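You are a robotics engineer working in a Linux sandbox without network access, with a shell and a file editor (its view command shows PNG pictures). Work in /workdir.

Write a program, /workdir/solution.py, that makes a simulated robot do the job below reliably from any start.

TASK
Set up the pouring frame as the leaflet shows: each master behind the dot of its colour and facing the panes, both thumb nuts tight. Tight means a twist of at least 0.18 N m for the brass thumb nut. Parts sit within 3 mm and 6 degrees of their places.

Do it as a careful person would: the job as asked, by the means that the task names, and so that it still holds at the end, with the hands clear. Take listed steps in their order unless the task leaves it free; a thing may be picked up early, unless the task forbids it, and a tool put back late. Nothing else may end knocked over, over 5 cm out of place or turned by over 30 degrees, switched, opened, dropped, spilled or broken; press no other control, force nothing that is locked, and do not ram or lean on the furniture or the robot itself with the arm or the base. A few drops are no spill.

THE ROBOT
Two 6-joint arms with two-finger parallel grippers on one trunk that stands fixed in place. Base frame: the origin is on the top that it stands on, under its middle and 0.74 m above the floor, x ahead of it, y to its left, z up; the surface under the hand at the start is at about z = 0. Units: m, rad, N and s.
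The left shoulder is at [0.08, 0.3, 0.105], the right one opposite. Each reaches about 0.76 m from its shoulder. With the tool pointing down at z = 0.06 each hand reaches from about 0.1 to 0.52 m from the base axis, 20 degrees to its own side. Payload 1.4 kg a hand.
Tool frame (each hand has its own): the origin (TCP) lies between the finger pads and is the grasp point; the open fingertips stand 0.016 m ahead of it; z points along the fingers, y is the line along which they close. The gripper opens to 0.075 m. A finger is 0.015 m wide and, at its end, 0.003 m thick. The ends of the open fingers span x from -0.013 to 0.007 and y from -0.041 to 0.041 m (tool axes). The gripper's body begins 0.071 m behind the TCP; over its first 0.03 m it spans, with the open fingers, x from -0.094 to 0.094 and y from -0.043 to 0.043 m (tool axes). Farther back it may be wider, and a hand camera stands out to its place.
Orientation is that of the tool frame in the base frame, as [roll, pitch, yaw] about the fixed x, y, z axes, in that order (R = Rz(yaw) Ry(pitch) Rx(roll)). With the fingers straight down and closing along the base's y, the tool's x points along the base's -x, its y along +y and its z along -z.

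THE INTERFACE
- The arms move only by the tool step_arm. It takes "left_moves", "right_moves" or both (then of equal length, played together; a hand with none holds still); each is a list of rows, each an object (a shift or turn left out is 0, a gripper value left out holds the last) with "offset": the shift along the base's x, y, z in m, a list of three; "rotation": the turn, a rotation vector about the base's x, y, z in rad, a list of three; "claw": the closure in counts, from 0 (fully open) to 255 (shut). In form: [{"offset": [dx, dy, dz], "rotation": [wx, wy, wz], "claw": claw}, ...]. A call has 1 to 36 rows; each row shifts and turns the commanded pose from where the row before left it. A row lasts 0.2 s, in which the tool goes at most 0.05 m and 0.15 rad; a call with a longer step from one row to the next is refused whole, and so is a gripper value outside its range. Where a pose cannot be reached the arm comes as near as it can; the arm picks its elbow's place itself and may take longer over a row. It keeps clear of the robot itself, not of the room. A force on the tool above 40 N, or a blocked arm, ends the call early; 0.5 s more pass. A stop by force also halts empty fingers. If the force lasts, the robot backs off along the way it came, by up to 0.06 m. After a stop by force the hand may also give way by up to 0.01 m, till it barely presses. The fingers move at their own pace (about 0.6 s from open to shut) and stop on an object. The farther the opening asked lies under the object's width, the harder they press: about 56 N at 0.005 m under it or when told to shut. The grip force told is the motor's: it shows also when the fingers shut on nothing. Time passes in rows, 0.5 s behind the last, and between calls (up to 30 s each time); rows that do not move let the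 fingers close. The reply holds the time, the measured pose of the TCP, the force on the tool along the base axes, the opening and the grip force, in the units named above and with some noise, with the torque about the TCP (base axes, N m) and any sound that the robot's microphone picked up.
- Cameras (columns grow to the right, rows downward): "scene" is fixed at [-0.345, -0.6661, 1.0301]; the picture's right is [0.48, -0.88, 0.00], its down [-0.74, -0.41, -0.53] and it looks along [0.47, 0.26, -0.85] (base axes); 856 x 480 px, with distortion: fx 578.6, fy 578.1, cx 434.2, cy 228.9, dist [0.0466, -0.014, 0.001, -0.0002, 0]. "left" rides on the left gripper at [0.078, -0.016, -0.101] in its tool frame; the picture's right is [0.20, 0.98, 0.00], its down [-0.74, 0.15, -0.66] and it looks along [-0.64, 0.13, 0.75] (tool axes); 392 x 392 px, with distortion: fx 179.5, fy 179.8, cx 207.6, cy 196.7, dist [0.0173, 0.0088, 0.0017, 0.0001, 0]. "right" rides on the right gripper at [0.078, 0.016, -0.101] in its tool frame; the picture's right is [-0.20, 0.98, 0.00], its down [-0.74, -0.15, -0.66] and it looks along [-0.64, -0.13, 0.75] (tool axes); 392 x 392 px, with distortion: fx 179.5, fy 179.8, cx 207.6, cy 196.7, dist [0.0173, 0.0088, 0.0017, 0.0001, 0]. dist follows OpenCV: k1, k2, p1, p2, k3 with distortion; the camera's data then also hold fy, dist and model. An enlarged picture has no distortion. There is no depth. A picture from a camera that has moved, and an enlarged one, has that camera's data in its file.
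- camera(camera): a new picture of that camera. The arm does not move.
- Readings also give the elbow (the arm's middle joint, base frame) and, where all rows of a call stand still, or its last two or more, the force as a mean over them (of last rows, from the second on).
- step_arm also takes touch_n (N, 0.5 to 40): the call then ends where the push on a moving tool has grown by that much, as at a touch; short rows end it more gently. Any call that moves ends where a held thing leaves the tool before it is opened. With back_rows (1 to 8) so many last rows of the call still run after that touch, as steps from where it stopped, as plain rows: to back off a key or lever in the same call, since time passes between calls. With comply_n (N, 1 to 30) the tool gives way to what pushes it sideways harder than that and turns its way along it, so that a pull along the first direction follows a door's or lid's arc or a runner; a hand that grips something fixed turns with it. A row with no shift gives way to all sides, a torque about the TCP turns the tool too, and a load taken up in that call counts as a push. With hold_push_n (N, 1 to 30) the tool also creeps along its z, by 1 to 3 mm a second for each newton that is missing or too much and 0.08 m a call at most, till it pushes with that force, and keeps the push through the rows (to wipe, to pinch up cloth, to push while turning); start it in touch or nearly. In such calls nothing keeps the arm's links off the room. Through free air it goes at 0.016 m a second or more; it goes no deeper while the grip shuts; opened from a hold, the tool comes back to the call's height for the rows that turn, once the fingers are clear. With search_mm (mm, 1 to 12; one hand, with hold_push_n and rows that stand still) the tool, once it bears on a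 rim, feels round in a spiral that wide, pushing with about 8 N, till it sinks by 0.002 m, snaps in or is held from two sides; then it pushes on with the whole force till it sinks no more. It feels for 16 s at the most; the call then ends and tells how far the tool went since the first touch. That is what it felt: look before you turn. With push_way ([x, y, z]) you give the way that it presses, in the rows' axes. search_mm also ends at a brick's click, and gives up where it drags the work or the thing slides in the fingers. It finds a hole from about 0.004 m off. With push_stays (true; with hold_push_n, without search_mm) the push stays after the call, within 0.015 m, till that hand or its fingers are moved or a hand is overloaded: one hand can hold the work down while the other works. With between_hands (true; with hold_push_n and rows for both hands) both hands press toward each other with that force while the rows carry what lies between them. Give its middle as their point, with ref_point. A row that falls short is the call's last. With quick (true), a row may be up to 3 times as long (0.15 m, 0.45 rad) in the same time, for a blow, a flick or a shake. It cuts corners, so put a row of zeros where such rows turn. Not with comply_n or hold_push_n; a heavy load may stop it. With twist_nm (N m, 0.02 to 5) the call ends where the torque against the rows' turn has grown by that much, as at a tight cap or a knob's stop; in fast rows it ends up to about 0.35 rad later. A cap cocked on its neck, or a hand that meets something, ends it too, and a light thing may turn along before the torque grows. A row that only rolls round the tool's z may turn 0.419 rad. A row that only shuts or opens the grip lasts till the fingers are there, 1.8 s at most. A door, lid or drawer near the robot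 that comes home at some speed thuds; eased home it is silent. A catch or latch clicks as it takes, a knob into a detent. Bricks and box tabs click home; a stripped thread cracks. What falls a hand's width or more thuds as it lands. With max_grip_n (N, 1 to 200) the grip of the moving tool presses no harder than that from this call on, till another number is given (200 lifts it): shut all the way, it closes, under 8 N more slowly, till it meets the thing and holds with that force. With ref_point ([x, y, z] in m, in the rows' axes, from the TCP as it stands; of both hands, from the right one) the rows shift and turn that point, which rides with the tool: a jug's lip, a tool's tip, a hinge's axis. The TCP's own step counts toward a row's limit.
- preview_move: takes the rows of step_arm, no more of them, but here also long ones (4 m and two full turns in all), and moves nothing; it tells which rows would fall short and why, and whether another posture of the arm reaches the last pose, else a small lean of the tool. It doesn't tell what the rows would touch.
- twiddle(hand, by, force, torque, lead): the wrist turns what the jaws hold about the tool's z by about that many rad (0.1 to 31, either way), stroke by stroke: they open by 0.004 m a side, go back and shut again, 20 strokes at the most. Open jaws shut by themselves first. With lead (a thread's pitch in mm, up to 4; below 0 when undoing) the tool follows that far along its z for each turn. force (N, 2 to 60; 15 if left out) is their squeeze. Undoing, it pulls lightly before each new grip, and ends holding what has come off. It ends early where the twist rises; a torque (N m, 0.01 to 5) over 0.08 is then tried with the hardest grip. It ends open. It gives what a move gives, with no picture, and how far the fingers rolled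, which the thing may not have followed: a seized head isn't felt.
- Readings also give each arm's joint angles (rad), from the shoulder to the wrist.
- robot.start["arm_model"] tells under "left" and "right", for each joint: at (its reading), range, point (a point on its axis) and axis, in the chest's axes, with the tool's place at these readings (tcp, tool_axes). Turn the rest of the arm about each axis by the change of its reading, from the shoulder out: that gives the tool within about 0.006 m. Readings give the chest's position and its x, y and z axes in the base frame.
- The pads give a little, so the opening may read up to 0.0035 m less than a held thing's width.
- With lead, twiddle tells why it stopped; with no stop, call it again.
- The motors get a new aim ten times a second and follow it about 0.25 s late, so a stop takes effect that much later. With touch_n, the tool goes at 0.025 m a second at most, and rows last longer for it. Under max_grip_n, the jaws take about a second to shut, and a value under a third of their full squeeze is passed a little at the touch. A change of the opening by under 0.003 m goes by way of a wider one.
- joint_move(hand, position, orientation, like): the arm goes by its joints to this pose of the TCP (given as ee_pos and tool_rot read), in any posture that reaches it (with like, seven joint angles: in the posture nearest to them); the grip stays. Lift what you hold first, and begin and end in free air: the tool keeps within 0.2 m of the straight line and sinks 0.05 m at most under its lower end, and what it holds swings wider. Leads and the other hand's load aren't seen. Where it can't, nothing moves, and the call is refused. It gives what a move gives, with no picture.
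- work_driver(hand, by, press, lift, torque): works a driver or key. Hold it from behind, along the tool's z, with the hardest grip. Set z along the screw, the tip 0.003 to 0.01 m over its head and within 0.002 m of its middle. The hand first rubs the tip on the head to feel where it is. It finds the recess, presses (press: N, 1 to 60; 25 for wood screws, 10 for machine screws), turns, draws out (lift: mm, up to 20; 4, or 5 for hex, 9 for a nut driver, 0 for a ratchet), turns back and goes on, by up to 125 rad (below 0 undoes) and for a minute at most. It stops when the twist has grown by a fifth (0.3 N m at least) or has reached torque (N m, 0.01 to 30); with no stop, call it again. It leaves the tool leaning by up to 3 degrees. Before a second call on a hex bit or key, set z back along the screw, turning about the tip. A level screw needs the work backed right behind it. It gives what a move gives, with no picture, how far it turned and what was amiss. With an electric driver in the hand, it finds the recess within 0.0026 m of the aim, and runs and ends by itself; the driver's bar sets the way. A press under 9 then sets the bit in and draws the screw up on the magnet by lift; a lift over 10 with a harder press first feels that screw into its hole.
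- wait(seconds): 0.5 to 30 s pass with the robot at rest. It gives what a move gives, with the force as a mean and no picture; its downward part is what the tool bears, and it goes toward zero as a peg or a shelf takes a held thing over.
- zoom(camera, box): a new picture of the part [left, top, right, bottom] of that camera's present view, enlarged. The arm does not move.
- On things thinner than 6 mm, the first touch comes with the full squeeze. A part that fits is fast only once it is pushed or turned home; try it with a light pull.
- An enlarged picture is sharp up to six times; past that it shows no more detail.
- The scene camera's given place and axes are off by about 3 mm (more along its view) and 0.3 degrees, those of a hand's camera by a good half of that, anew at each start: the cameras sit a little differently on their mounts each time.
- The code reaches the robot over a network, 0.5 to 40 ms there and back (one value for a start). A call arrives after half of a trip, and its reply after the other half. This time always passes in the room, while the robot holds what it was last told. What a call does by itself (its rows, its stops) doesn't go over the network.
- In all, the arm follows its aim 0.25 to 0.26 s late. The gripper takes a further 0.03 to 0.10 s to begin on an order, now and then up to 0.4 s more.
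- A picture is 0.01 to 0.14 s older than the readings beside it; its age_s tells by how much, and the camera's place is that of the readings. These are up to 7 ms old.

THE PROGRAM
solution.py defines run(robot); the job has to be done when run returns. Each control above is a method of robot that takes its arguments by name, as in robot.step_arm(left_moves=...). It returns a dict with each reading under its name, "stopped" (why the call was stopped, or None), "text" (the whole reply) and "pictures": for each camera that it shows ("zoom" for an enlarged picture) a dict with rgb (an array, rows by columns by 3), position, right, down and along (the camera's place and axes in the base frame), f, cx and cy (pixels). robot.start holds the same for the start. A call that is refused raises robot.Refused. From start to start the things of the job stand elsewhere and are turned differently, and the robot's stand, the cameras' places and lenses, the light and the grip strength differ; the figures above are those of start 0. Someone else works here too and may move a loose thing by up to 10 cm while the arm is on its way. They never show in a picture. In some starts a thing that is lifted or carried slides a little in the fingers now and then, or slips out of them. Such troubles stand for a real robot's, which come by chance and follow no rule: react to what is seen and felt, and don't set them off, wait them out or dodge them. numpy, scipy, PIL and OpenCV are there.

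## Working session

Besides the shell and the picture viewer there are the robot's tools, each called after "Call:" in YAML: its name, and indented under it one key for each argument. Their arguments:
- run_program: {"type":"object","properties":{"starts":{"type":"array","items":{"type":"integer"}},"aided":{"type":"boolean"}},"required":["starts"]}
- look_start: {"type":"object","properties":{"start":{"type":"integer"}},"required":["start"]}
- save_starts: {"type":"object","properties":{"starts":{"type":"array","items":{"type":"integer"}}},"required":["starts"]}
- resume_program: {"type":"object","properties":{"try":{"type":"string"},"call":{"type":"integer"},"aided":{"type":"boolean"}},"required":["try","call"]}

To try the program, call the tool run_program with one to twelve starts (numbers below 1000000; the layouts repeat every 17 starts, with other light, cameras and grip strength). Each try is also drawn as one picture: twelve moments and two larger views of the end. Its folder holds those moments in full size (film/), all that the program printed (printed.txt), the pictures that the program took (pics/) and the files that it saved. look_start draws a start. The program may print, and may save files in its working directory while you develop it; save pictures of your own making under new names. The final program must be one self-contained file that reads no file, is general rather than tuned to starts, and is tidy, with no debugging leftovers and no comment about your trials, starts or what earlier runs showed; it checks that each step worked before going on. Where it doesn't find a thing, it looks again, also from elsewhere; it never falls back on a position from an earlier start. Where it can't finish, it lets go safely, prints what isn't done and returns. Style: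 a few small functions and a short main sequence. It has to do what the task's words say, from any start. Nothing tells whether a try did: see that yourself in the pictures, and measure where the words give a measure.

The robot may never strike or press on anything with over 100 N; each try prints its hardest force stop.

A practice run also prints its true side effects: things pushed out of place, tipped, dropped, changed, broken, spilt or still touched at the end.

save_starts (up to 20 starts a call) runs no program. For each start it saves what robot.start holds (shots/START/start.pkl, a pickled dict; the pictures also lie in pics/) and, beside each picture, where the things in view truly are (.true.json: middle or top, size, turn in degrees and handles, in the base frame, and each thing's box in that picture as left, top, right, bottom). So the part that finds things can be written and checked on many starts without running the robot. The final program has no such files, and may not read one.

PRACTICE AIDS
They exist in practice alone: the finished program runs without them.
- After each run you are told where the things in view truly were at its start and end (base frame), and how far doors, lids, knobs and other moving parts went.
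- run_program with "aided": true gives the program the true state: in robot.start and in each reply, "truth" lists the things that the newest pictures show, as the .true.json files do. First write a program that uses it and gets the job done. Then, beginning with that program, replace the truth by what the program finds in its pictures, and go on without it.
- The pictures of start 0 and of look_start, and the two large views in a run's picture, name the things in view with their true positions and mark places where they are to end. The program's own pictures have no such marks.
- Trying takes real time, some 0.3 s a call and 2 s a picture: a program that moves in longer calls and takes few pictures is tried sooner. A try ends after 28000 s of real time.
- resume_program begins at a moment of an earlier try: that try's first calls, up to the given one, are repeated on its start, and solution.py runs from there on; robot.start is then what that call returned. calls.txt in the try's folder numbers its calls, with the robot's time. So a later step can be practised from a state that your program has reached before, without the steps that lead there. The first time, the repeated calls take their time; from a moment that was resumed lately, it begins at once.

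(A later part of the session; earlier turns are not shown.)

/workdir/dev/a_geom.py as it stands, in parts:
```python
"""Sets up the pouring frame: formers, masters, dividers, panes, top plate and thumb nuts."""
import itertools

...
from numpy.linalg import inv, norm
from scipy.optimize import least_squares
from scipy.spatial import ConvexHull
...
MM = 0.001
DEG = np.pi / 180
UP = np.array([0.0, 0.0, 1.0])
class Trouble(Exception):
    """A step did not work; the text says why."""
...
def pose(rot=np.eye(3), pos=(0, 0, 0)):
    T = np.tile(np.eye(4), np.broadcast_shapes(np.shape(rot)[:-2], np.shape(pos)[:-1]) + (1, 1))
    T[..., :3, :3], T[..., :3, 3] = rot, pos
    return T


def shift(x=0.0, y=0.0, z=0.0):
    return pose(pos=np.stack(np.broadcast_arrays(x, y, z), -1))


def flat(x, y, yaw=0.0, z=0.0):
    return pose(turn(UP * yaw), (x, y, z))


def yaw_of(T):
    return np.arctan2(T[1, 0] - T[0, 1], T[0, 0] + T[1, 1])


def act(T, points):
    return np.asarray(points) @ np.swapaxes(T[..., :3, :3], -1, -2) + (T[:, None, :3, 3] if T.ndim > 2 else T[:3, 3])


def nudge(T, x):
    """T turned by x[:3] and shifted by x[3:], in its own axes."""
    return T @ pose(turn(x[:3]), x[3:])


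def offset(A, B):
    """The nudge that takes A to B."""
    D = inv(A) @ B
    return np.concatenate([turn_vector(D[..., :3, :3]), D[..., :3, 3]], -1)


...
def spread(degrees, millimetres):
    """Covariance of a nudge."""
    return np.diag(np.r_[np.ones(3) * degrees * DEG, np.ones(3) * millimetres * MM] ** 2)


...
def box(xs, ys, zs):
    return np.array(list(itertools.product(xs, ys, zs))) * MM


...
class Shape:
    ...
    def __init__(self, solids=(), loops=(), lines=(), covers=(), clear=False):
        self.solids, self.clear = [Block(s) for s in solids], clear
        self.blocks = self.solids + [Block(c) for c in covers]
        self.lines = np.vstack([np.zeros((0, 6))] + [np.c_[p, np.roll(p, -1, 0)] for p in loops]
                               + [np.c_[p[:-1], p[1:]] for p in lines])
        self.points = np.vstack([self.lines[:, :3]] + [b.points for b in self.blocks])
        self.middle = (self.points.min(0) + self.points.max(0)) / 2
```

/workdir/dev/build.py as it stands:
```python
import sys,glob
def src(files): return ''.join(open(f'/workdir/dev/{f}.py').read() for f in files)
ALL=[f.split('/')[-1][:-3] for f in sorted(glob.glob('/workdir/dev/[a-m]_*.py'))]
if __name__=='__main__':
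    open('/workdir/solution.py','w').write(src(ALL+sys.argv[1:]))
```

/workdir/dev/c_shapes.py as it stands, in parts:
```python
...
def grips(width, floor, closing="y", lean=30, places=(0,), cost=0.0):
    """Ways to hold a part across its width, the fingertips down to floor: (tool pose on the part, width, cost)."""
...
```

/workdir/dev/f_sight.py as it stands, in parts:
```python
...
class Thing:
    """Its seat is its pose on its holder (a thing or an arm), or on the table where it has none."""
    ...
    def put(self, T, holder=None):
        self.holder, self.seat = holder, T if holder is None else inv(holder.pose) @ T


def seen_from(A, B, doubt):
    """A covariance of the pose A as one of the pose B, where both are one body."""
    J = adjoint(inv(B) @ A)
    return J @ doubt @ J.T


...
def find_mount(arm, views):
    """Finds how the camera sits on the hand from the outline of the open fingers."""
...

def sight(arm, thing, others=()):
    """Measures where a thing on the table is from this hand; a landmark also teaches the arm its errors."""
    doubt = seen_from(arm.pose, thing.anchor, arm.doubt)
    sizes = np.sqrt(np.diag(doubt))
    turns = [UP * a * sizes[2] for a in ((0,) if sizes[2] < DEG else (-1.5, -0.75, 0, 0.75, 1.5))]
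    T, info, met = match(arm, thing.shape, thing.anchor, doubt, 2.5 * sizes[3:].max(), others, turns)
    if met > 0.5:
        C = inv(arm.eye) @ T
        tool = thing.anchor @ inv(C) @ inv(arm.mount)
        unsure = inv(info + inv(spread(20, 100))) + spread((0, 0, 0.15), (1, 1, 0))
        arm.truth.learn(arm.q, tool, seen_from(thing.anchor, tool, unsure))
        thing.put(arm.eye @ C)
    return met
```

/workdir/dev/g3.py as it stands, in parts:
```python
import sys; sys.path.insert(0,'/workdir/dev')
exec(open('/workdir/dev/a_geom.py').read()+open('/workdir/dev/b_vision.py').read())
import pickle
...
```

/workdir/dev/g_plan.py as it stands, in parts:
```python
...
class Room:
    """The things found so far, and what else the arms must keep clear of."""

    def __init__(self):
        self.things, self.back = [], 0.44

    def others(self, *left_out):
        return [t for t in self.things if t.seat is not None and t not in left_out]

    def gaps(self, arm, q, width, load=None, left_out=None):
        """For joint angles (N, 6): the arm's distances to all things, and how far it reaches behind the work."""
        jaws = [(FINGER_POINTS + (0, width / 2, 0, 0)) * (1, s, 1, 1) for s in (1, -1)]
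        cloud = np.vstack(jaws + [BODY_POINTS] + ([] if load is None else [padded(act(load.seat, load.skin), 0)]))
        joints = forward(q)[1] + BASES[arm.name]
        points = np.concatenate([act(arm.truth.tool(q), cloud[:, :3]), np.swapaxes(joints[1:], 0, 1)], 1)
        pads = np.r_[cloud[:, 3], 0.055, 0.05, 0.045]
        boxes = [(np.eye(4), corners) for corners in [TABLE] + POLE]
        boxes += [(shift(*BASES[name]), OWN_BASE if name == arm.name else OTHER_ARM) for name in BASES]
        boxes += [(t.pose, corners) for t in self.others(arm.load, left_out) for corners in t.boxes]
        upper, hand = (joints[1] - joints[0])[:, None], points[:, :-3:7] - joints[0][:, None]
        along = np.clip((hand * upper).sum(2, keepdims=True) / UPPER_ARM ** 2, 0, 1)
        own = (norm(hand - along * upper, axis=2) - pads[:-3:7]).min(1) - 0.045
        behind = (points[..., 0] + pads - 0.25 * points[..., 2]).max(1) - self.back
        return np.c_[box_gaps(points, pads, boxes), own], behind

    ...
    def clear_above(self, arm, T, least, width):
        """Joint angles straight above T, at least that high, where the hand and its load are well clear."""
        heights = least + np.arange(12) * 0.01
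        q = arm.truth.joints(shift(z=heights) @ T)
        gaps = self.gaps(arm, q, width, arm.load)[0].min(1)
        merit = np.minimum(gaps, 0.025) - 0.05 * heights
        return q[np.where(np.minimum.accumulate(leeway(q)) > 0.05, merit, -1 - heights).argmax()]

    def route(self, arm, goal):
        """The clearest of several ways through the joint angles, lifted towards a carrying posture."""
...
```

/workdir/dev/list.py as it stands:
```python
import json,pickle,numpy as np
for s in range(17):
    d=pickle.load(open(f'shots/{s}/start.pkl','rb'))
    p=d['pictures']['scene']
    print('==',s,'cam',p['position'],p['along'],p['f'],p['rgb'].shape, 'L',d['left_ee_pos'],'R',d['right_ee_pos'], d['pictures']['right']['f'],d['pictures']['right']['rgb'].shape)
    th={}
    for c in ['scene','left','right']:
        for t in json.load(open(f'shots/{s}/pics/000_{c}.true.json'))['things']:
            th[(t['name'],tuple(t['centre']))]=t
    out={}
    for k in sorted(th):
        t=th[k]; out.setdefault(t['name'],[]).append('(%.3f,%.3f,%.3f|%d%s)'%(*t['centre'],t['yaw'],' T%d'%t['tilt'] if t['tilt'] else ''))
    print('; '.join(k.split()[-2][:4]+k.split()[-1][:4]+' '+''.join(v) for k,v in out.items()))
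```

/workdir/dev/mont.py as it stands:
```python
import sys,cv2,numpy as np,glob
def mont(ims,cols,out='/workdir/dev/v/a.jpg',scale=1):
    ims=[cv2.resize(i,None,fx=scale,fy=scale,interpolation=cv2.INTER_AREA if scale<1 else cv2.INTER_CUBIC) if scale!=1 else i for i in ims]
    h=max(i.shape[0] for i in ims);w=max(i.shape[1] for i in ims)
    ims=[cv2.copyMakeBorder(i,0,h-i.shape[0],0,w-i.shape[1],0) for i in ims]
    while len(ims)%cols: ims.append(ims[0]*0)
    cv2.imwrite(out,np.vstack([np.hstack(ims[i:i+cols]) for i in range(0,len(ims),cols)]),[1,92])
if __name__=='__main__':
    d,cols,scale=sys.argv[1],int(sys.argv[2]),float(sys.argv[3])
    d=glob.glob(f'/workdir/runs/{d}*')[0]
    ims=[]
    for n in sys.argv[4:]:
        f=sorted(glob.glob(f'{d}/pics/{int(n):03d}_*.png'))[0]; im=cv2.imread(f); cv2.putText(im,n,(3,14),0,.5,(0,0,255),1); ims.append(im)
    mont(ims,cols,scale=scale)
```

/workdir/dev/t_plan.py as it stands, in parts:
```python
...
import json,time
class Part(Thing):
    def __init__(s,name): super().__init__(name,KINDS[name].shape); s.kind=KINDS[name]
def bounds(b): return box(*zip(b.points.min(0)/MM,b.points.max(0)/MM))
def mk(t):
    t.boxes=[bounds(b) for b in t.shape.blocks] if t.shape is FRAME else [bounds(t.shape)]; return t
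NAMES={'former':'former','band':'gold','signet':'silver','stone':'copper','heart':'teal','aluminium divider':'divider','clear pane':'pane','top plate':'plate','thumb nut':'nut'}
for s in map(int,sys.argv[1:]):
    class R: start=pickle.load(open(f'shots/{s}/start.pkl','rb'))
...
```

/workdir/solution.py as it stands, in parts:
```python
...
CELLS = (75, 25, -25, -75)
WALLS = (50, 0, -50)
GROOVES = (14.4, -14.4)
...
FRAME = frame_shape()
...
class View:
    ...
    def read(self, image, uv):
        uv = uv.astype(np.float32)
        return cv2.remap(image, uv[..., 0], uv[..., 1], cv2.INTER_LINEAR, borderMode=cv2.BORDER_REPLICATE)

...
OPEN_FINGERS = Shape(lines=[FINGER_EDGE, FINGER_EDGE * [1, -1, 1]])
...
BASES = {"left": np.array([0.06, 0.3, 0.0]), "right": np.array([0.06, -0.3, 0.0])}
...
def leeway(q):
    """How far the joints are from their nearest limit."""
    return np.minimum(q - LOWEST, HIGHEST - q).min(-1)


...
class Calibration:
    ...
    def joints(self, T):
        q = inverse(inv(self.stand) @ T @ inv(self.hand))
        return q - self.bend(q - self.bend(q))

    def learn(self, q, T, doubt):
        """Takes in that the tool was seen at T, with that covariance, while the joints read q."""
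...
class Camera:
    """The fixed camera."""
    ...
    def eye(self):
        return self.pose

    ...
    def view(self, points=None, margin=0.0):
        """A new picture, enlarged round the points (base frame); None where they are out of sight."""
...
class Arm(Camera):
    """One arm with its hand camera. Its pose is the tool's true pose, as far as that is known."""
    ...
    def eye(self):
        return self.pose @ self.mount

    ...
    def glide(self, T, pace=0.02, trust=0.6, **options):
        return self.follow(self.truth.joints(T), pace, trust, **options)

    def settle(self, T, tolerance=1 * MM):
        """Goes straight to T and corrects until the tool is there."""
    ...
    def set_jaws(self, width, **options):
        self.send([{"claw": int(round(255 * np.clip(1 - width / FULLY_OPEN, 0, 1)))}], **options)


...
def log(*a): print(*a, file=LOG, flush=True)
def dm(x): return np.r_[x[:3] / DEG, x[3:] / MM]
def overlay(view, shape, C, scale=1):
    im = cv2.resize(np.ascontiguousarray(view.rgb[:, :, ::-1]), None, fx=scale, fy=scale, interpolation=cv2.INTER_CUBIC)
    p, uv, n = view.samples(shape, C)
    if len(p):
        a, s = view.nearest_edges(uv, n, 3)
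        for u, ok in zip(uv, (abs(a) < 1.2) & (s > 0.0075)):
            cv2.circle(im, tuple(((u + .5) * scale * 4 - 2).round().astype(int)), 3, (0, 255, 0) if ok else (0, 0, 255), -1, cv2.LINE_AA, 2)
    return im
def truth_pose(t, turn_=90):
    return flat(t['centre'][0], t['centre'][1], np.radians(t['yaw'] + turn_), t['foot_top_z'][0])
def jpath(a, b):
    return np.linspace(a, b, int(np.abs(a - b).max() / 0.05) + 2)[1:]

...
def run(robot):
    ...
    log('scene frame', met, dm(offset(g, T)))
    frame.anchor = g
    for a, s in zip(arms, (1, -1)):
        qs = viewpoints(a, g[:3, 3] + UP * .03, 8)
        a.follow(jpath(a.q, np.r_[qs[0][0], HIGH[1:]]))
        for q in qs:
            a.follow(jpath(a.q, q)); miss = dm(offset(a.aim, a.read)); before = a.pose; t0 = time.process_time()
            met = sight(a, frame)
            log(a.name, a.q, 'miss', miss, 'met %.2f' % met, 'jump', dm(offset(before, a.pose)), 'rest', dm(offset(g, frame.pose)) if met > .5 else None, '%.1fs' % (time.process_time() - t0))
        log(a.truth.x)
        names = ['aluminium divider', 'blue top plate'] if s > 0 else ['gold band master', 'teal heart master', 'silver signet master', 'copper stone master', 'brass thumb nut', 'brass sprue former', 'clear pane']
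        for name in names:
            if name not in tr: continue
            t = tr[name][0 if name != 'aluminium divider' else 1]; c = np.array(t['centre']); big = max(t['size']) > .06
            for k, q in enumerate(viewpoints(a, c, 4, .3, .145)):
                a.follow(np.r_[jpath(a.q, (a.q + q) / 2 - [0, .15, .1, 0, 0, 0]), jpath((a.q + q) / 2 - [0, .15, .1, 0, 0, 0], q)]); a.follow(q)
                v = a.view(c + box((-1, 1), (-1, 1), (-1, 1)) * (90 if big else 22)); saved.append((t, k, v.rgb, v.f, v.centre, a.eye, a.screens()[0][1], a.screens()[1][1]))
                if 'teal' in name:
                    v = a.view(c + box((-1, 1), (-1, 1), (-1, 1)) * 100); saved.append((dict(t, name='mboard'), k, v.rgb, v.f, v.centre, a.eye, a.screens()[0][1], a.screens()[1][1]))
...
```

View /workdir/start0/pics/000_scene.png

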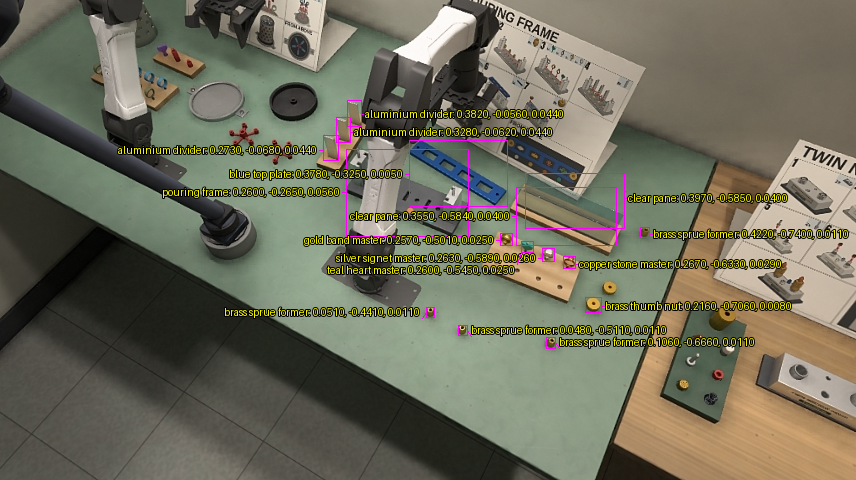

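```bash
cd /workdir; ls runs runs/009_start8 runs/009_start8/pics | head -80; ls dev/v; python3 dev/list.py | cut -c1-700 | head -40
```

```text
runs:
002_start1
003_start1
004_start1
005_start6
006_start6
007_start6
007_start7
008_start6
009_start11
009_start13
009_start2
009_start8
010_start6
010_start8

runs/009_start8:
calls.txt
film
film.png
log.pkl
pics
printed.txt
solution.py

runs/009_start8/pics:
000_left.json
000_left.png
000_right.json
000_right.png
000_scene.json
000_scene.png
007_scene.json
007_scene.png
008_zoom.json
008_zoom.png
009_zoom.json
009_zoom.png
010_zoom.json
010_zoom.png
011_zoom.json
011_zoom.png
012_zoom.json
012_zoom.png
013_zoom.json
013_zoom.png
014_zoom.json
014_zoom.png
015_zoom.json
015_zoom.png
016_zoom.json
016_zoom.png
017_zoom.json
017_zoom.png
018_zoom.json
018_zoom.png
019_zoom.json
019_zoom.png
020_zoom.json
020_zoom.png
021_zoom.json
021_zoom.png
022_zoom.json
022_zoom.png
023_zoom.json
023_zoom.png
a.jpg
a.png
all0.jpg
all1.jpg
all2.jpg
b.jpg
== 0 cam [-0.345  -0.6661  1.0301] [ 0.4666  0.2581 -0.846 ] 578.6 (480, 856, 3) L [0.3943, 0.2964, 0.1106] R [0.3971, -0.2972, 0.1189] 179.5 (392, 392, 3)
alumdivi (0.273,-0.068,0.044|6)(0.328,-0.062,0.044|6)(0.382,-0.056,0.044|6); topplat (0.378,-0.325,0.005|-98); spruform (0.048,-0.511,0.011|-15)(0.051,-0.441,0.011|-60)(0.106,-0.666,0.011|41)(0.422,-0.740,0.011|-14); thumnut (0.216,-0.706,0.008|-89); cleapane (0.355,-0.584,0.040|-90)(0.397,-0.585,0.040|-90); stonmast (0.267,-0.633,0.029|-86); bandmast (0.257,-0.501,0.025|-86); pourfram (0.260,-0.265,0.056|-87); signmast (0.263,-0.589,0.026|-86); hearmast (0.260,-0.545,0.025|-86)
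== 1 cam [-0.1582  0.4267  0.8038] [ 0.4369 -0.5029 -0.7458] 573.8 (480, 856, 3) L [0.3968, 0.2966, 0.1096] R [0.3977, -0.2966, 0.1175] 179.5 (392, 392, 3)
alumdivi (0.295,0.306,0.044|-5)(0.349,0.301,0.044|-5)(0.404,0.296,0.044|-5); topplat (0.416,0.037,0.005|-93); spruform (0.123,-0.191,0.011|-151)(0.352,-0.430,0.011|116)(0.418,0.068,0.010|-24 T47)(0.491,-0.131,0.011|92); thumnut (0.278,-0.398,0.008|-67); cleapane (0.385,-0.224,0.040|-88)(0.427,-0.223,0.040|-88); stonmast (0.311,-0.245,0.029|-95); bandmast (0.323,-0.114,0.025|-95); pourfram (0.319,0.085,0.056|-94); signmast (0.315,-0.202,0.026|-95); hearmast (0.319,-0.158,0.025|-95)
== 2 cam [-0.2445 -0.6994  0.983 ] [ 0.4145  0.6185 -0.6676] 666.1 (480, 856, 3) L [0.3969, 0.2967, 0.1099] R [0.3973, -0.2964, 0.1183] 179.5 (392, 392, 3)
alumdivi (0.300,0.391,0.044|4)(0.355,0.395,0.044|4)(0.410,0.399,0.044|4); topplat (0.460,0.182,0.005|-90); spruform (0.078,-0.093,0.011|-65)(0.109,0.024,0.011|-154)(0.259,0.034,0.011|39)(0.314,0.030,0.011|122); thumnut (0.200,-0.166,0.008|-74)(0.386,-0.250,0.008|-51); cleapane (0.404,-0.101,0.040|-72)(0.444,-0.088,0.040|-72); diviboar (0.355,0.395,0.008|-86); bandmast (0.316,-0.029,0.025|-90); pourfram (0.339,0.187,0.056|-90); hearmast (0.316,-0.073,0.025|-90)
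== 3 cam [-0.029   0.5038  0.8461] [ 0.3444 -0.5096 -0.7884] 532.9 (480, 856, 3) L [0.3979, 0.2961, 0.1253] R [0.3994, -0.2974, 0.126] 179.5 (392, 392, 3)
alumdivi (0.254,0.296,0.044|-18)(0.306,0.279,0.044|-18)(0.358,0.262,0.044|-18); topplat (0.432,0.038,0.005|-88); spruform (0.119,-0.136,0.011|-43)(0.323,-0.410,0.011|168)(0.408,-0.428,0.011|30)(0.531,-0.251,0.011|89); thumnut (0.238,-0.367,0.008|64); cleapane (0.397,-0.213,0.040|-87)(0.439,-0.210,0.040|-87); stonmast (0.317,-0.276,0.029|-90); bandmast (0.317,-0.144,0.025|-90); pourfram (0.331,0.064,0.056|-95); signmast (0.317,-0.232,0.026|-90); hearmast (0.317,-0.188,0.025|-90)
== 4 cam [-0.2227 -0.491   0.7813] [ 0.461   0.5887 -0.6641] 574.0 (480, 856, 3) L [0.3959, 0.2964, 0.1126] R [0.3954, -0.2969, 0.1212] 179.5 (392, 392, 3)
alumdivi (0.341,0.390,0.044|-11)(0.395,0.380,0.044|-11)(0.449,0.369,0.044|-11); topplat (0.468,0.189,0.005|-89); spruform (0.130,-0.090,0.011|-171)(0.165,0.092,0.011|-11)(0.240,0.110,0.011|-81)(0.519,-0.187,0.011|146); thumnut (0.131,-0.157,0.008|-117); cleapane (0.388,-0.100,0.040|-94)(0.430,-0.104,0.040|-94); stonmast (0.319,-0.145,0.029|-85); bandmast (0.308,-0.014,0.025|-85); pourfram (0.346,0.177,0.056|-95); signmast (0.315,-0.101,0.026|-85); hearmast (0.312,-0.057,0.025|-85)
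== 5 cam [0.0497 0.509  0.9439] [ 0.2066 -0.5228 -0.827 ] 617.3 (480, 856, 3) L [0.3956, 0.2963, 0.1104] R [0.3972, -0.2965, 0.1183] 179.5 (392, 392, 3)
alumdivi (0.305,0.234,0.044|-2)(0.360,0.232,0.044|-2); topplat (0.470,0.238,0.005|84); spruform (0.174,0.054,0.011|-148)(0.334,-0.313,0.011|119)(0.445,0.014,0.011|-34)(0.489,-0.321,0.011|100); thumnut (0.155,-0.213,0.008|144)(0.323,-0.390,0.008|-90); cleapane (0.454,-0.179,0.040|-86)(0.496,-0.177,0.040|-86); stonmast (0.295,-0.263,0.029|-97); bandmast (0.311,-0.132,0.025|-97); pourfram (0.290,0.046,0.056|-88); signmast (0.300,-0.220,0.026|-97); hearmast (0.306,-0.176,0.025|-97)
== 6 cam [0.0591 0.0571 1.0297] [ 0.2118 -0.0412 -0.9764] 588.9 (480, 856, 3) L [0.3979, 0.297, 0.1039] R [0.3964, -0.2969, 0.1195] 179.5 (392, 392, 3)
alumdivi (0.279,0.283,0.044|5)(0.334,0.288,0.044|5)(0.388,0.293,0.044|5); topplat (0.447,0.070,0.005|-90); spruform (0.120,-0.137,0.011|-31)(0.140,-0.232,0.011|-148)(0.207,-0.063,0.011|-109)(0.395,0.052,0.011|115); thumnut (0.269,-0.330,0.008|-117); cleapane (0.428,-0.221,0.040|-85)(0.469,-0.218,0.040|-85); stonmast (0.335,-0.268,0.029|-88); bandmast (0.329,-0.136,0.025|-88); pourfram (0.312,0.089,0.056|-87); signmast (0.333,-0.224,0.026|-88); hearmast (0.331,-0.180,0.025|-88)
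== 7 cam [-0.169   0.6553  1.1465] [ 0.3655 -0.4788 -0.7983] 666.1 (480, 856, 3) L [0.3926, 0.2971, 0.111] R [0.3972, -0.2967, 0.1181] 179.5 (392, 392, 3)
alumdivi (0.250,0.308,0.044|-6)(0.304,0.303,0.044|-6)(0.359,0.297,0.044|-6); topplat (0.427,0.064,0.005|-84); spruform (0.254,0.110,0.011|16)(0.320,-0.383,0.011|94)(0.494,0.001,0.011|-124)(0.540,-0.267,0.011|72); thumnut (0.278,-0.323,0.008|-16); cleapane (0.394,-0.189,0.040|-98)(0.436,-0.196,0.040|-98); stonmast (0.213,-0.241,0.029|-97); bandmast (0.229,-0.110,0.025|-97); pourfram (0.322,0.076,0.056|-90); signmast (0.219,-0.197,0.026|-97); hearmast (0.224,-0.154,0.025|-97)
== 8 cam [-0.1949 -0.4938  0.6844] [ 0.5018  0.6176 -0.6055] 553.9 (480, 856, 3) L [0.3985, 0.2964, 0.1086] R [0.3978, -0.2966, 0.1171] 179.5 (392, 392, 3)
alumdivi (0.260,0.393,0.044|8)(0.314,0.401,0.044|8)(0.369,0.408,0.044|8); topplat (0.447,0.170,0.005|-90); spruform (0.122,-0.054,0.011|-81)(0.242,0.134,0.011|8)(0.244,0.038,0.011|54)(0.398,0.066,0.011|82); thumnut (0.282,-0.282,0.008|-106); cleapane (0.398,-0.135,0.040|-94)(0.440,-0.138,0.040|-94); stonmast (0.331,-0.163,0.029|-90); bandmast (0.331,-0.031,0.025|-90); pourfram (0.322,0.177,0.056|-92); signmast (0.331,-0.119,0.026|-90); hearmast (0.331,-0.075,0.025|-90)
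== 9 cam [-0.0673  0.5116  0.8382] [ 0.3441 -0.5862 -0.7335] 666.1 (480, 856, 3) L [0.396, 0.2967, 0.1118] R [0.3947, -0.2965, 0.1205] 179.5 (392, 392, 3)
alumdivi (0.149,0.131,0.044|-32)(0.195,0.102,0.044|-32)(0.242,0.073,0.044|-32); topplat (0.470,0.038,0.005|-95); spruform (0.211,-0.070,0.011|-159)(0.271,-0.129,0.011|-107)(0.383,-0.523,0.011|-169)(0.454,-0.124,0.011|8); thumnut (0.196,-0.462,0.008|-117); cleapane (0.391,-0.322,0.040|-80)(0.432,-0.315,0.040|-80); stonmast (0.256,-0.380,0.029|-77); bandmast (0.228,-0.251,0.025|-77); pourfram (0.354,-0.017,0.056|-87); signmast (0.247,-0.337,0.026|-77); hearmast (0.237,-0.294,0.025|-77)
== 10 cam [0.0194 0.0848 1.1057] [ 0.2497  0.0334 -0.9677] 657.7 (480, 856, 3) L [0.3986, 0.2961, 0.1123] R [0.3968, -0.2963, 0.1187] 179.5 (392, 392, 3)
alumdivi (0.203,0.408,0.044|-15)(0.256,0.394,0.044|-15)(0.309,0.379,0.044|-15); topplat (0.477,0.271,0.005|82); spruform (0.240,-0.230,0.011|-56)(0.463,0.089,0.011|168)(0.508,-0.160,0.011|-169)(0.552,-0.251,0.011|-162); thumnut (0.138,-0.225,0.008|-57); cleapane (0.382,-0.088,0.040|-86)(0.424,-0.085,0.040|-86); stonmast (0.206,-0.120,0.029|-71); bandmast (0.163,0.005,0.025|-71); pourfram (0.360,0.189,0.056|-90); signmast (0.191,-0.078,0.026|-71); hearmast (0.177,-0.037,0.025|-71)
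== 11 cam [ 0.0887 -0.0331  1.0751] [ 0.1753  0.1885 -0.9663] 660.7 (480, 856, 3) L [0.3971, 0.297, 0.1099] R [0.397, -0.2967, 0.1181] 179.5 (392, 392, 3)
alumdivi (0.287,0.388,0.044|7)(0.342,0.395,0.044|7); topplat (0.455,0.197,0.005|-93); spruform (0.189,-0.026,0.011|-39)(0.254,0.218,0.011|93)(0.264,0.137,0.011|-39)(0.492,-0.081,0.011|-37); thumnut (0.268,-0.215,0.008|146)(0.331,-0.257,0.008|57); cleapane (0.397,-0.107,0.040|-92)(0.439,-0.109,0.040|-92); stonmast (0.314,-0.134,0.029|-86); bandmast (0.303,-0.002,0.025|-86); pourfram (0.346,0.172,0.056|-85); signmast (0.310,-0.090,0.026|-86); hearmast (0.307,-0.046,0.025|-86)
== 12 cam [-0.1306  0.4033  0.875 ] [ 0.4312 -0.3658 -0.8248] 500.2 (480, 856, 3) L [0.3968, 0.2968, 0.111] R [0.3971, -0.2972, 0.1192] 179.5 (392, 392, 3)
alumdivi (0.165,0.235,0.044|-32)(0.212,0.206,0.044|-32)(0.258,0.177,0.044|-32); topplat (0.447,0.120,0.005|-90); spruform (0.203,-0.073,0.011|42)(0.262,0.109,0.011|18)(0.284,0.006,0.011|105)(0.499,0.138,0.011|51); thumnut (0.139,-0.192,0.008|-87); cleapane (0.402,-0.191,0.040|-101)(0.443,-0.199,0.040|-101); stonmast (0.316,-0.211,0.029|-90); bandmast (0.316,-0.079,0.025|-90); pourfram (0.360,0.134,0.056|-89); signmast (0.316,-0.167,0.026|-90); hearmast (0.316,-0.123,0.025|-90)
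== 13 cam [-0.1773  0.4151  0.8338] [ 0.3953 -0.6796 -0.618 ] 666.1 (480, 856, 3) L [0.3973, 0.2964, 0.1098] R [0.3978, -0.2971, 0.1175] 179.5 (392, 392, 3)
alumdivi (0.272,-0.051,0.044|2)(0.327,-0.049,0.044|2)(0.382,-0.046,0.044|2); topplat (0.450,-0.232,0.005|-87); spruform (0.183,-0.348,0.011|-62)(0.192,-0.151,0.011|-21)(0.230,-0.723,0.011|-153)(0.265,-0.670,0.011|-136); thumnut (0.184,-0.652,0.008|-60); cleapane (0.409,-0.540,0.040|-93)(0.451,-0.542,0.040|-93); stonmast (0.207,-0.573,0.029|-100); bandmast (0.230,-0.443,0.025|-100); pourfram (0.302,-0.229,0.056|-100); sprubase (0.422,0.165,0.010|-90); waxrunn (0.279,0.205,0.009|-90)
== 14 cam [-0.299  -0.5007  0.806 ] [ 0.5627  0.4751 -0.6766] 558.2 (480, 856, 3) L [0.3962, 0.2964, 0.1102] R [0.3972, -0.2971, 0.118] 179.5 (392, 392, 3)
alumdivi (0.197,0.398,0.044|-21)(0.249,0.378,0.044|-21)(0.300,0.359,0.044|-21); topplat (0.473,0.205,0.005|-91); spruform (0.061,-0.164,0.011|-115)(0.448,-0.297,0.011|174)(0.497,0.013,0.011|-115)(0.507,-0.139,0.011|-141); cleapane (0.385,-0.091,0.040|-95)(0.427,-0.095,0.040|-95); stonmast (0.298,-0.140,0.029|-93); bandmast (0.305,-0.009,0.025|-93); glannut (0.338,-0.469,0.042|-90); pourfram (0.330,0.171,0.056|-92); signmast (0.300,-0.096,0.026|-93); hearmast (0.303,-0.052,0.025|-93)
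== 15 cam [0.0473 0.5566 0.8508] [ 0.1599 -0.6214 -0.767 ] 666.1 (480, 856, 3) L [0.3972, 0.2967, 0.11] R [0.3973, -0.2968, 0.1187] 179.5 (392, 392, 3)
alumdivi (0.354,0.171,0.044|7)(0.409,0.178,0.044|7)(0.463,0.185,0.044|7); topplat (0.163,-0.005,0.005|69); spruform (0.122,-0.196,0.011|-25)(0.194,-0.220,0.011|87)(0.455,-0.127,0.011|121)(0.472,-0.075,0.011|-34); thumnut (0.160,-0.411,0.008|-57); cleapane (0.400,-0.325,0.040|-94)(0.442,-0.328,0.040|-94); stonmast (0.316,-0.342,0.029|-92); bandmast (0.320,-0.210,0.025|-92); pourfram (0.357,-0.026,0.056|-87); signmast (0.317,-0.298,0.026|-92); hearmast (0.319,-0.254,0.025|-92)
== 16 cam [-0.1294 -0.3801  0.9185] [ 0.3662  0.4915 -0.7901] 649.1 (480, 856, 3) L [0.3978, 0.2967, 0.1062] R [0.3953, -0.2969, 0.1221] 179.5 (392, 392, 3)
alumdivi (0.204,0.409,0.044|-9)(0.258,0.400,0.044|-9)(0.313,0.391,0.044|-9); topplat (0.417,0.154,0.005|-94); spruform (0.218,0.275,0.011|160)(0.294,-0.141,0.011|-108)(0.347,-0.208,0.011|-111); thumnut (0.211,-0.179,0.008|171)(0.344,-0.125,0.008|-58); cleapane (0.433,-0.108,0.040|-79)(0.475,-0.099,0.040|-79); stonmast (0.182,-0.061,0.029|-96); bandmast (0.196,0.070,0.025|-96); pourfram (0.307,0.158,0.056|-97); signmast (0.187,-0.017,0.026|-96); hearmast (0.192,0.026,0.025|-96)
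```

```bash
cd /workdir; python3 dev/mont.py 009_start8 4 0.5 7 8 9 10 11 12 13 14 15 16 17 18 19 20 21 22; ls runs/010_start8/pics | wc -l; ls runs/010_start8
```

```text
130
calls.txt
film
film.png
log.txt
mount_left.jpg
mount_right.jpg
pics
printed.txt
solution.py
views.pkl
```

View /workdir/dev/v/a.jpg

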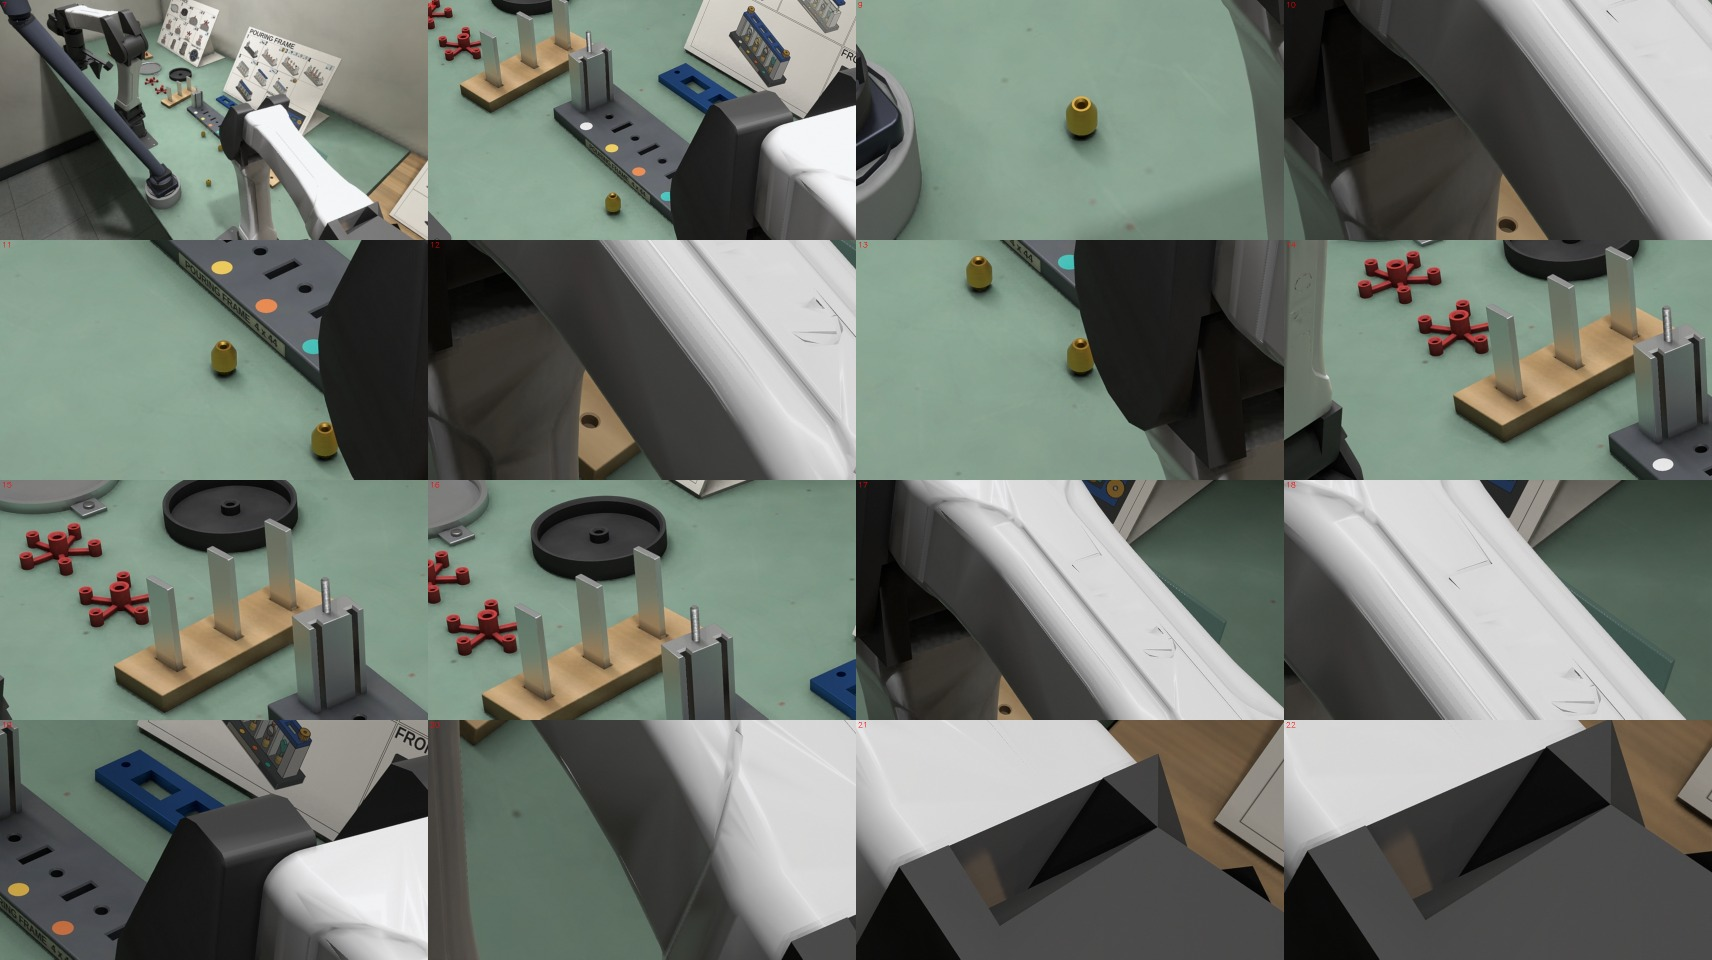

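```bash
cd /workdir/dev; python3 - <<'E'
import re
s=open('a_geom.py').read()
s=s.replace('''        self.middle = (self.points.min(0) + self.points.max(0)) / 2
''','''        self.middle = (self.points.min(0) + self.points.max(0)) / 2
        self.boxes = [box(*zip(b.points.min(0) / MM, b.points.max(0) / MM)) for b in self.blocks]

    @functools.cached_property
    def skin(self):
        return np.vstack([b.skin(max(4 * MM, np.ptp(self.points, axis=0).max() / 16)) for b in self.blocks])
''').replace('import itertools','import functools\nimport itertools')
s=s.replace('''def act(T, points):''','''def level(T):
    """The same place and heading, upright on the table."""
    return flat(T[0, 3], T[1, 3], yaw_of(T))


def act(T, points):''')
open('a_geom.py','w').write(s)
s=open('g_plan.py').read()
s=s.replace('load.skin','load.shape.skin').replace('t.boxes','t.shape.boxes')
s=s.replace('''    def __init__(self):
        self.things, self.back = [], 0.44
''','''    def __init__(self, robot):
        self.scene, self.arms = Camera(robot, "scene"), [Arm(robot, name) for name in BASES]
        self.frame = Thing("frame", FRAME)
        self.things, self.back = [self.frame], 0.44
''')
open('g_plan.py','w').write(s)
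s=open('f_sight.py').read()
s=s[:s.index('def sight(')]
s=s.replace('''def seen_from(''','''class Part(Thing):
    def __init__(self, name):
        super().__init__(name, KINDS[name].shape)
        self.kind = KINDS[name]


def seen_from(''')
s+='''def sight(room, arm, thing):
    """Measures the frame or a board from this hand. As they lie flat and stay put, that also teaches the arm its errors."""
    astray = spread((0, 0, 0.15), (1, 1, 0)) if thing is room.frame else spread((0, 0, 1.5), (6, 6, 0))
    doubt = seen_from(arm.pose, thing.anchor, arm.doubt) + astray
    sizes = np.sqrt(np.diag(doubt))
    turns = [UP * a * sizes[2] for a in ((0,) if sizes[2] < DEG else (-1.5, -0.75, 0, 0.75, 1.5))]
    T, info, met = match(arm, thing.shape, thing.anchor, doubt, 2.5 * sizes[3:].max(), room.others(thing), turns)
    if met > 0.5:
        C = inv(arm.eye) @ T
        tool = thing.anchor @ inv(C) @ inv(arm.mount)
        arm.truth.learn(arm.q, tool, seen_from(thing.anchor, tool, inv(info + inv(spread(20, 100))) + astray))
        thing.put(arm.eye @ C)
    return met > 0.5


def locate(room, arm, part, reach):
    """Measures a part where it stands; False where it is not seen there."""
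    stands = part.holder is not None and sight(room, arm, part.holder)
    doubt = spread((1.5, 1.5, 5), (1, 1, 0.7)) if stands else spread((0.7, 0.7, 3), (reach / MM, reach / MM, 1.5))
    T, _, met = match(arm, part.shape, part.pose, doubt, 3 * MM if stands else reach, room.others(part))
    if met > 0.45:
        part.put(T, part.holder)
    return met > 0.45


def locate_load(room, arm, slack):
    """Measures how the part sits between the fingers, which fix all but its slide and swing."""
    part = arm.load
    doubt = seen_from(arm.pose @ PINCH, part.pose, spread((0.7, 3 * slack, 0.5), (2 * slack, 0.4, 2 * slack)))
    T, _, met = match(arm, part.shape, part.pose, doubt, 0.0, room.others(part))
    if met > 0.45:
        part.put(T, arm)
    return met > 0.45
'''
open('f_sight.py','w').write(s)
E
cat > h_hands.py <<'E'


# ---------------------------------------------------------------- picking and placing

PARKED = {"left": np.array([1.9, -0.3, 1.8, 1.2, 0, 0]), "right": np.array([-1.9, -0.3, 1.8, 1.2, 0, 0])}
JAW_ROOM, LET_GO = 14 * MM, 8 * MM


def travel(room, arm, goal):
    """Goes through free air to the joint angles, with the other arm out of the way."""
    for mover, q in [(other, PARKED[other.name]) for other in room.arms if other is not arm] + [(arm, goal)]:
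        if np.abs(mover.q - q).max() > (0.01 if mover is arm else 0.15) and not mover.follow(room.route(mover, q)):
            raise Trouble("the %s arm was stopped on its way" % mover.name)


def grip_costs(room, arm, part, T, rise, spare):
    """For each grip of a part at T, what its best turn costs."""
    tools, widths, _ = (np.array(column) for column in zip(*part.kind.grips))
    costs = np.zeros(len(tools))
    for width in set(widths):
        these = widths == width
        costs[these] = room.costs(arm, T @ part.kind.turns[:, None] @ tools[these], rise, width + spare, part).min(0)
    return costs


def best_turn(room, arm, part, T, tool, rise, width):
    costs = room.costs(arm, T @ part.kind.turns @ tool, rise, width, part)
    if not np.isfinite(costs.min()):
        raise Trouble("no room for the hand")
    return part.kind.turns[costs.argmin()]


def choose(room, parts, seats):
    """Matches parts to seats on the frame; gives the easiest move: (part, index of its seat, arm, grip)."""
    kind = parts[0].kind
    takes = np.array([[grip_costs(room, arm, p, p.pose, 0.025, JAW_ROOM) for arm in room.arms] for p in parts])
    gives = np.array([[grip_costs(room, arm, parts[0], room.frame.pose @ seat, kind.sink + 0.008, LET_GO)
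                       for arm in room.arms] for seat in seats])
    costs = takes[:, None] + gives[None] + [grip[2] for grip in kind.grips]
    least = np.minimum(costs.min((2, 3)), 99)
    i, j = min(zip(*linear_sum_assignment(least)), key=lambda pair: least[pair])
    if least[i, j] == 99:
        raise Trouble("no grip serves")
    a, g = np.unravel_index(costs[i, j].argmin(), costs[i, j].shape)
    return parts[i], j, room.arms[a], kind.grips[g]


def pick(room, arm, part, grip):
    tool, width, _ = grip
    opening = width + JAW_ROOM
    tool = best_turn(room, arm, part, part.pose, tool, 0.025, opening) @ tool
    over = part.kind.height - act(tool, (0, 0, 16 * MM))[2] + 8 * MM
    arm.set_jaws(opening)
    travel(room, arm, room.clear_above(arm, part.pose @ tool, over + 0.025, opening))
    for reach in (20 * MM, 5 * MM):
        if not locate(room, arm, part, reach):
            raise Trouble("it is not where it was seen")
        arm.settle(shift(z=over) @ part.pose @ tool)
    if not arm.settle(part.pose @ tool):
        raise Trouble("the fingers met something")
    slide = offset(arm.pose @ PINCH, part.pose @ tool @ PINCH) * (0, 1, 0, 1, 0, 1)
    arm.set_jaws(0)
    if not -5 * MM < arm.width - width < 3 * MM:
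        raise Trouble("the fingers missed it")
    arm.load, part.holder, part.seat = part, arm, nudge(PINCH, slide) @ inv(tool @ PINCH)
    arm.glide(shift(z=16 * MM) @ arm.pose, pace=0.006)
    arm.follow(room.clear_above(arm, arm.pose, 0.01, arm.width), pace=0.02)
    locate_load(room, arm, 1.0)


def lower(arm, goal):
    """Pushes the load gently down to its goal, wriggling where it catches; gives how far it stays above."""
    tool = goal @ inv(arm.load.seat)
    wriggle = 0.0
    while True:
        before = arm.pose[2, 3] - tool[2, 3]
        lead = shift(z=max(before - 9 * MM, -4 * MM)) @ tool
        circle = [shift(wriggle * np.cos(a), wriggle * np.sin(a)) @ lead for a in np.arange(9 * (wriggle > 0)) * np.pi / 4]
        arm.follow(arm.truth.joints(np.array(circle + [lead])), pace=0.003, trust=0.0)
        left = arm.pose[2, 3] - tool[2, 3]
        wriggle = 0.0 if before - left > 2 * MM else wriggle + 1.5 * MM
        if wriggle and left < 2 * MM or wriggle > 5 * MM:
            return left


def place(room, arm, seat):
    part, frame = arm.load, room.frame
    sink = part.kind.sink
    seat = seat @ best_turn(room, arm, part, frame.pose @ seat, inv(part.seat), sink + 0.008, arm.width + LET_GO)
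    travel(room, arm, room.clear_above(arm, frame.pose @ seat @ inv(part.seat), sink + 0.02, arm.width))
    for attempt in range(4):
        for height in (8 * MM, 3 * MM):
            if not sight(room, arm, frame):
                raise Trouble("the frame is not where it was seen")
            locate_load(room, arm, 0.5)
            arm.settle(shift(z=sink + height) @ frame.pose @ seat @ inv(part.seat), 0.7 * MM)
        if lower(arm, frame.pose @ seat) < 2 * MM:
            break
        arm.glide(shift(z=sink + 10 * MM) @ frame.pose @ seat @ inv(part.seat), pace=0.006, trust=0.0)
    else:
        raise Trouble("it does not go in")
    part.put(frame.pose @ seat, frame)


def let_go(room, arm):
    arm.load = None
    arm.set_jaws(arm.width + 2 * MM + LET_GO)
    arm.glide(shift(z=30 * MM) @ arm.pose, pace=0.008, trust=0.0)
E
sed -i 's/from scipy.optimize import least_squares/from scipy.optimize import least_squares, linear_sum_assignment/' a_geom.py
cat > y_aid.py <<'E'

NAMES={'sprue former':'former','band master':'gold','signet master':'silver','stone master':'copper','heart master':'teal','aluminium divider':'divider','clear pane':'pane','top plate':'plate','thumb nut':'nut'}
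_match, NPIC = match, [0]
def match(camera, shape, guess, doubt, reach=0.0, others=(), turns=(np.zeros(3),), views=None):
    views = views or [camera.view(act(guess, shape.points), reach + 4 * MM)]
    T, info, met = _match(camera, shape, guess, doubt, reach, others, turns, views)
    name = [k for k, v in list(globals().items()) + list(MASTERS.items()) if v is shape][0]
    NPIC[0] += 1
    log('   #%d' % NPIC[0], camera.name, name, 'met %.2f' % met, dm(offset(guess, T)), 'sd', dm(np.sqrt(np.diag(inv(info + inv(doubt)))))[3:])
    if views[0]: cv2.imwrite('m%03d.jpg' % NPIC[0], overlay(views[0], shape, inv(camera.eye) @ T))
    return T, info, met
def traced(f, show=lambda *a: ''):
    def g(*a, **k):
        r = f(*a, **k); log(' ', f.__name__, show(r, *a)); return r
    return g
Arm.settle = traced(Arm.settle, lambda r, a, T, *_: '%s t=%.0f miss %s' % (r, a.reply['time_s'], dm(np.r_[offset(T, a.pose)[:3], (a.pose - T)[:3, 3]])))
Arm.set_jaws = traced(Arm.set_jaws, lambda r, a, w: '%.1f -> %.1f f=%.0f' % (w * 1e3, a.width * 1e3, a.reply[a.name + '_gripper_force']))
_send = Arm.send
def send(self, rows, **o):
    r = _send(self, rows, **o)
    if not r: log('  STOP', self.reply['text'][:600])
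    return r
Arm.send = send
_follow = Arm.follow
def follow(self, path, pace=0.04, trust=1.0, **o):
    r = _follow(self, path, pace, trust, **o)
    if trust == 0: log('    push', 'lag', (self.read - self.aim)[:3, 3] * 1e3, 'F', self.reply[self.name + '_force'], 'load on frame', None if self.load is None else dm(offset(ROOM[0].frame.pose, self.load.pose))[3:])
    return r
Arm.follow = follow
ROOM = []
def truths(robot):
    tr = {}
    for x in (0, 214, 428, 642):
        for t in robot.zoom(camera='scene', box=[x, 0, x + 214, 480])['truth']: tr[(t['name'], *np.round(t['centre'], 2))] = t
    for t in robot.start['truth']: tr.setdefault((t['name'], *np.round(t['centre'], 2)), t)
    return list(tr.values())
def cheat(room, robot):
    ROOM.append(room); tr = truths(robot); by = {}
    for t in tr:
        if 'pouring frame' in t['name']: room.frame.anchor = truth_pose(t); room.frame.put(room.frame.anchor)
        for k, n in NAMES.items():
            if k in t['name']: p = Part(n); p.put(truth_pose(t, 0 if n == 'divider' else 90)); room.things.append(p); by.setdefault(n, []).append(p)
    log({k: len(v) for k, v in by.items()})
    def board(name, shape, T, parts):
        b = Thing(name, shape); b.anchor = level(T); b.put(b.anchor); room.things.append(b)
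        for p in parts: p.put(p.pose, b)
    mid = lambda ps: flat(*np.mean([p.pose[:2, 3] for p in ps], 0), yaw_of(ps[0].pose))
    ms = [by[n][0] for n in ('gold', 'teal', 'silver', 'copper')]
    board('master board', MASTER_BOARD, mid(ms) @ shift(-.0242), ms)
    board('divider board', DIVIDER_BOARD, mid(by['divider']), by['divider']); board('pane board', PANE_BOARD, mid(by['pane']), by['pane'])
    room.back = max(act(t.pose, t.shape.points)[:, 0].max() + .02 for t in room.things if t.name in ('plate', 'pane board'))
def viewpoints(room, arm, point, count):
    bearing = np.arctan2(*(point - BASES[arm.name])[1::-1])
    q = np.random.default_rng(0).uniform([bearing - .6, -.4, 1, .7, -.5, -1.6], [bearing + .6, .8, 1.9, 1.4, .5, 1.6], (1500, 6))
    T = arm.truth.tool(q); p = act(inv(T @ arm.mount), point[None])[:, 0]
    ok = (T[:, 2, 3] > .17) & (p[:, 2] > .85 * norm(p, axis=1)) & (leeway(q) > .15)
    q, p = q[ok], p[ok]; gaps, behind = room.gaps(arm, q, .075); ok = (gaps.min(1) > .035) & (behind < -.02)
    q = q[ok][norm(p[ok], axis=1).argsort()[:40]]; chosen = [q[0]]
    while len(chosen) < count: chosen.append(q[norm((q[:, None] - chosen) * [2, 2, 2, 2, 1.5, .7], axis=2).min(1).argmax()])
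    return sorted(chosen, key=lambda q: q[5])
HIGH = np.array([0, -.1, 1.45, 1.2, 0, 0])
def prelude(robot):
    room = Room(robot)
    for a in room.arms:
        a.follow(jpath(a.q, HIGH)); views = [a.view(act(a.pose, OPEN_FINGERS.points), 8 * MM)]
        a.follow(jpath(a.q, PARKED[a.name])); views.append(a.view(act(a.pose, OPEN_FINGERS.points), 8 * MM))
        log('mount', find_mount(a, views))
    cheat(room, robot)
    for a in room.arms:
        for q in viewpoints(room, a, room.frame.pose[:3, 3] + UP * .03, 5):
            travel(room, a, q); sight(room, a, room.frame)
    return room
def report(room, part):
    rep = room.arms[0].robot.zoom(camera='scene', box=[0, 0, 856, 480])
    a = [a for a in room.arms if abs(a.q[0]) < 1.8][0]
    for t in a.robot.zoom(camera=a.name, box=[0, 0, 392, 392])['truth']:
        if 'pouring frame' in t['name']: F = truth_pose(t); log('  frame truth', t['centre'], t['yaw'])
    for t in a.robot.zoom(camera=a.name, box=[0, 0, 392, 392])['truth']:
        if any(k in t['name'] and n == part.name for k, n in NAMES.items()): log('  truth', t['name'], act(inv(room.frame.anchor), t['centre']) * 1e3, t['yaw'], t['tilt'], t['foot_top_z'])
E
cat > x2.py <<'E'

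def run(robot):
    room = prelude(robot)
    steps = [('former', [shift(0, y * MM, .009) for y in CELLS])] + [(n, [shift(0, y * MM, .021)]) for n, y in zip(('silver', 'gold', 'copper', 'teal'), CELLS)]
    steps += [('divider', [flat(0, y * MM, np.pi / 2, .006) for y in WALLS]), ('pane', [shift(x * MM, 0, .016) for x in GROOVES]), ('plate', [shift(z=.086)])]
    for name, seats in steps:
        parts = [t for t in room.things if t.name == name]
        while parts and seats:
            part, j, arm, grip = choose(room, parts, seats)
            log('==', name, part.pose[:3, 3], j, arm.name, 'lean %.0f w %.0f' % (np.degrees(np.arccos(-grip[0][2, 2])), grip[1] * 1e3), 't', arm.reply['time_s'])
            pick(room, arm, part, grip); place(room, arm, seats.pop(j)); let_go(room, arm); parts.remove(part)
            locate(room, arm, part, 5 * MM); log('  seat', dm(offset(np.eye(4), part.seat))); report(room, part)
E
cd ..; python3 dev/build.py z_util y_aid x2; python3 -c "
import os;os.chdir('/tmp');exec(open('/workdir/solution.py').read())"
```

```text
(no output)
```

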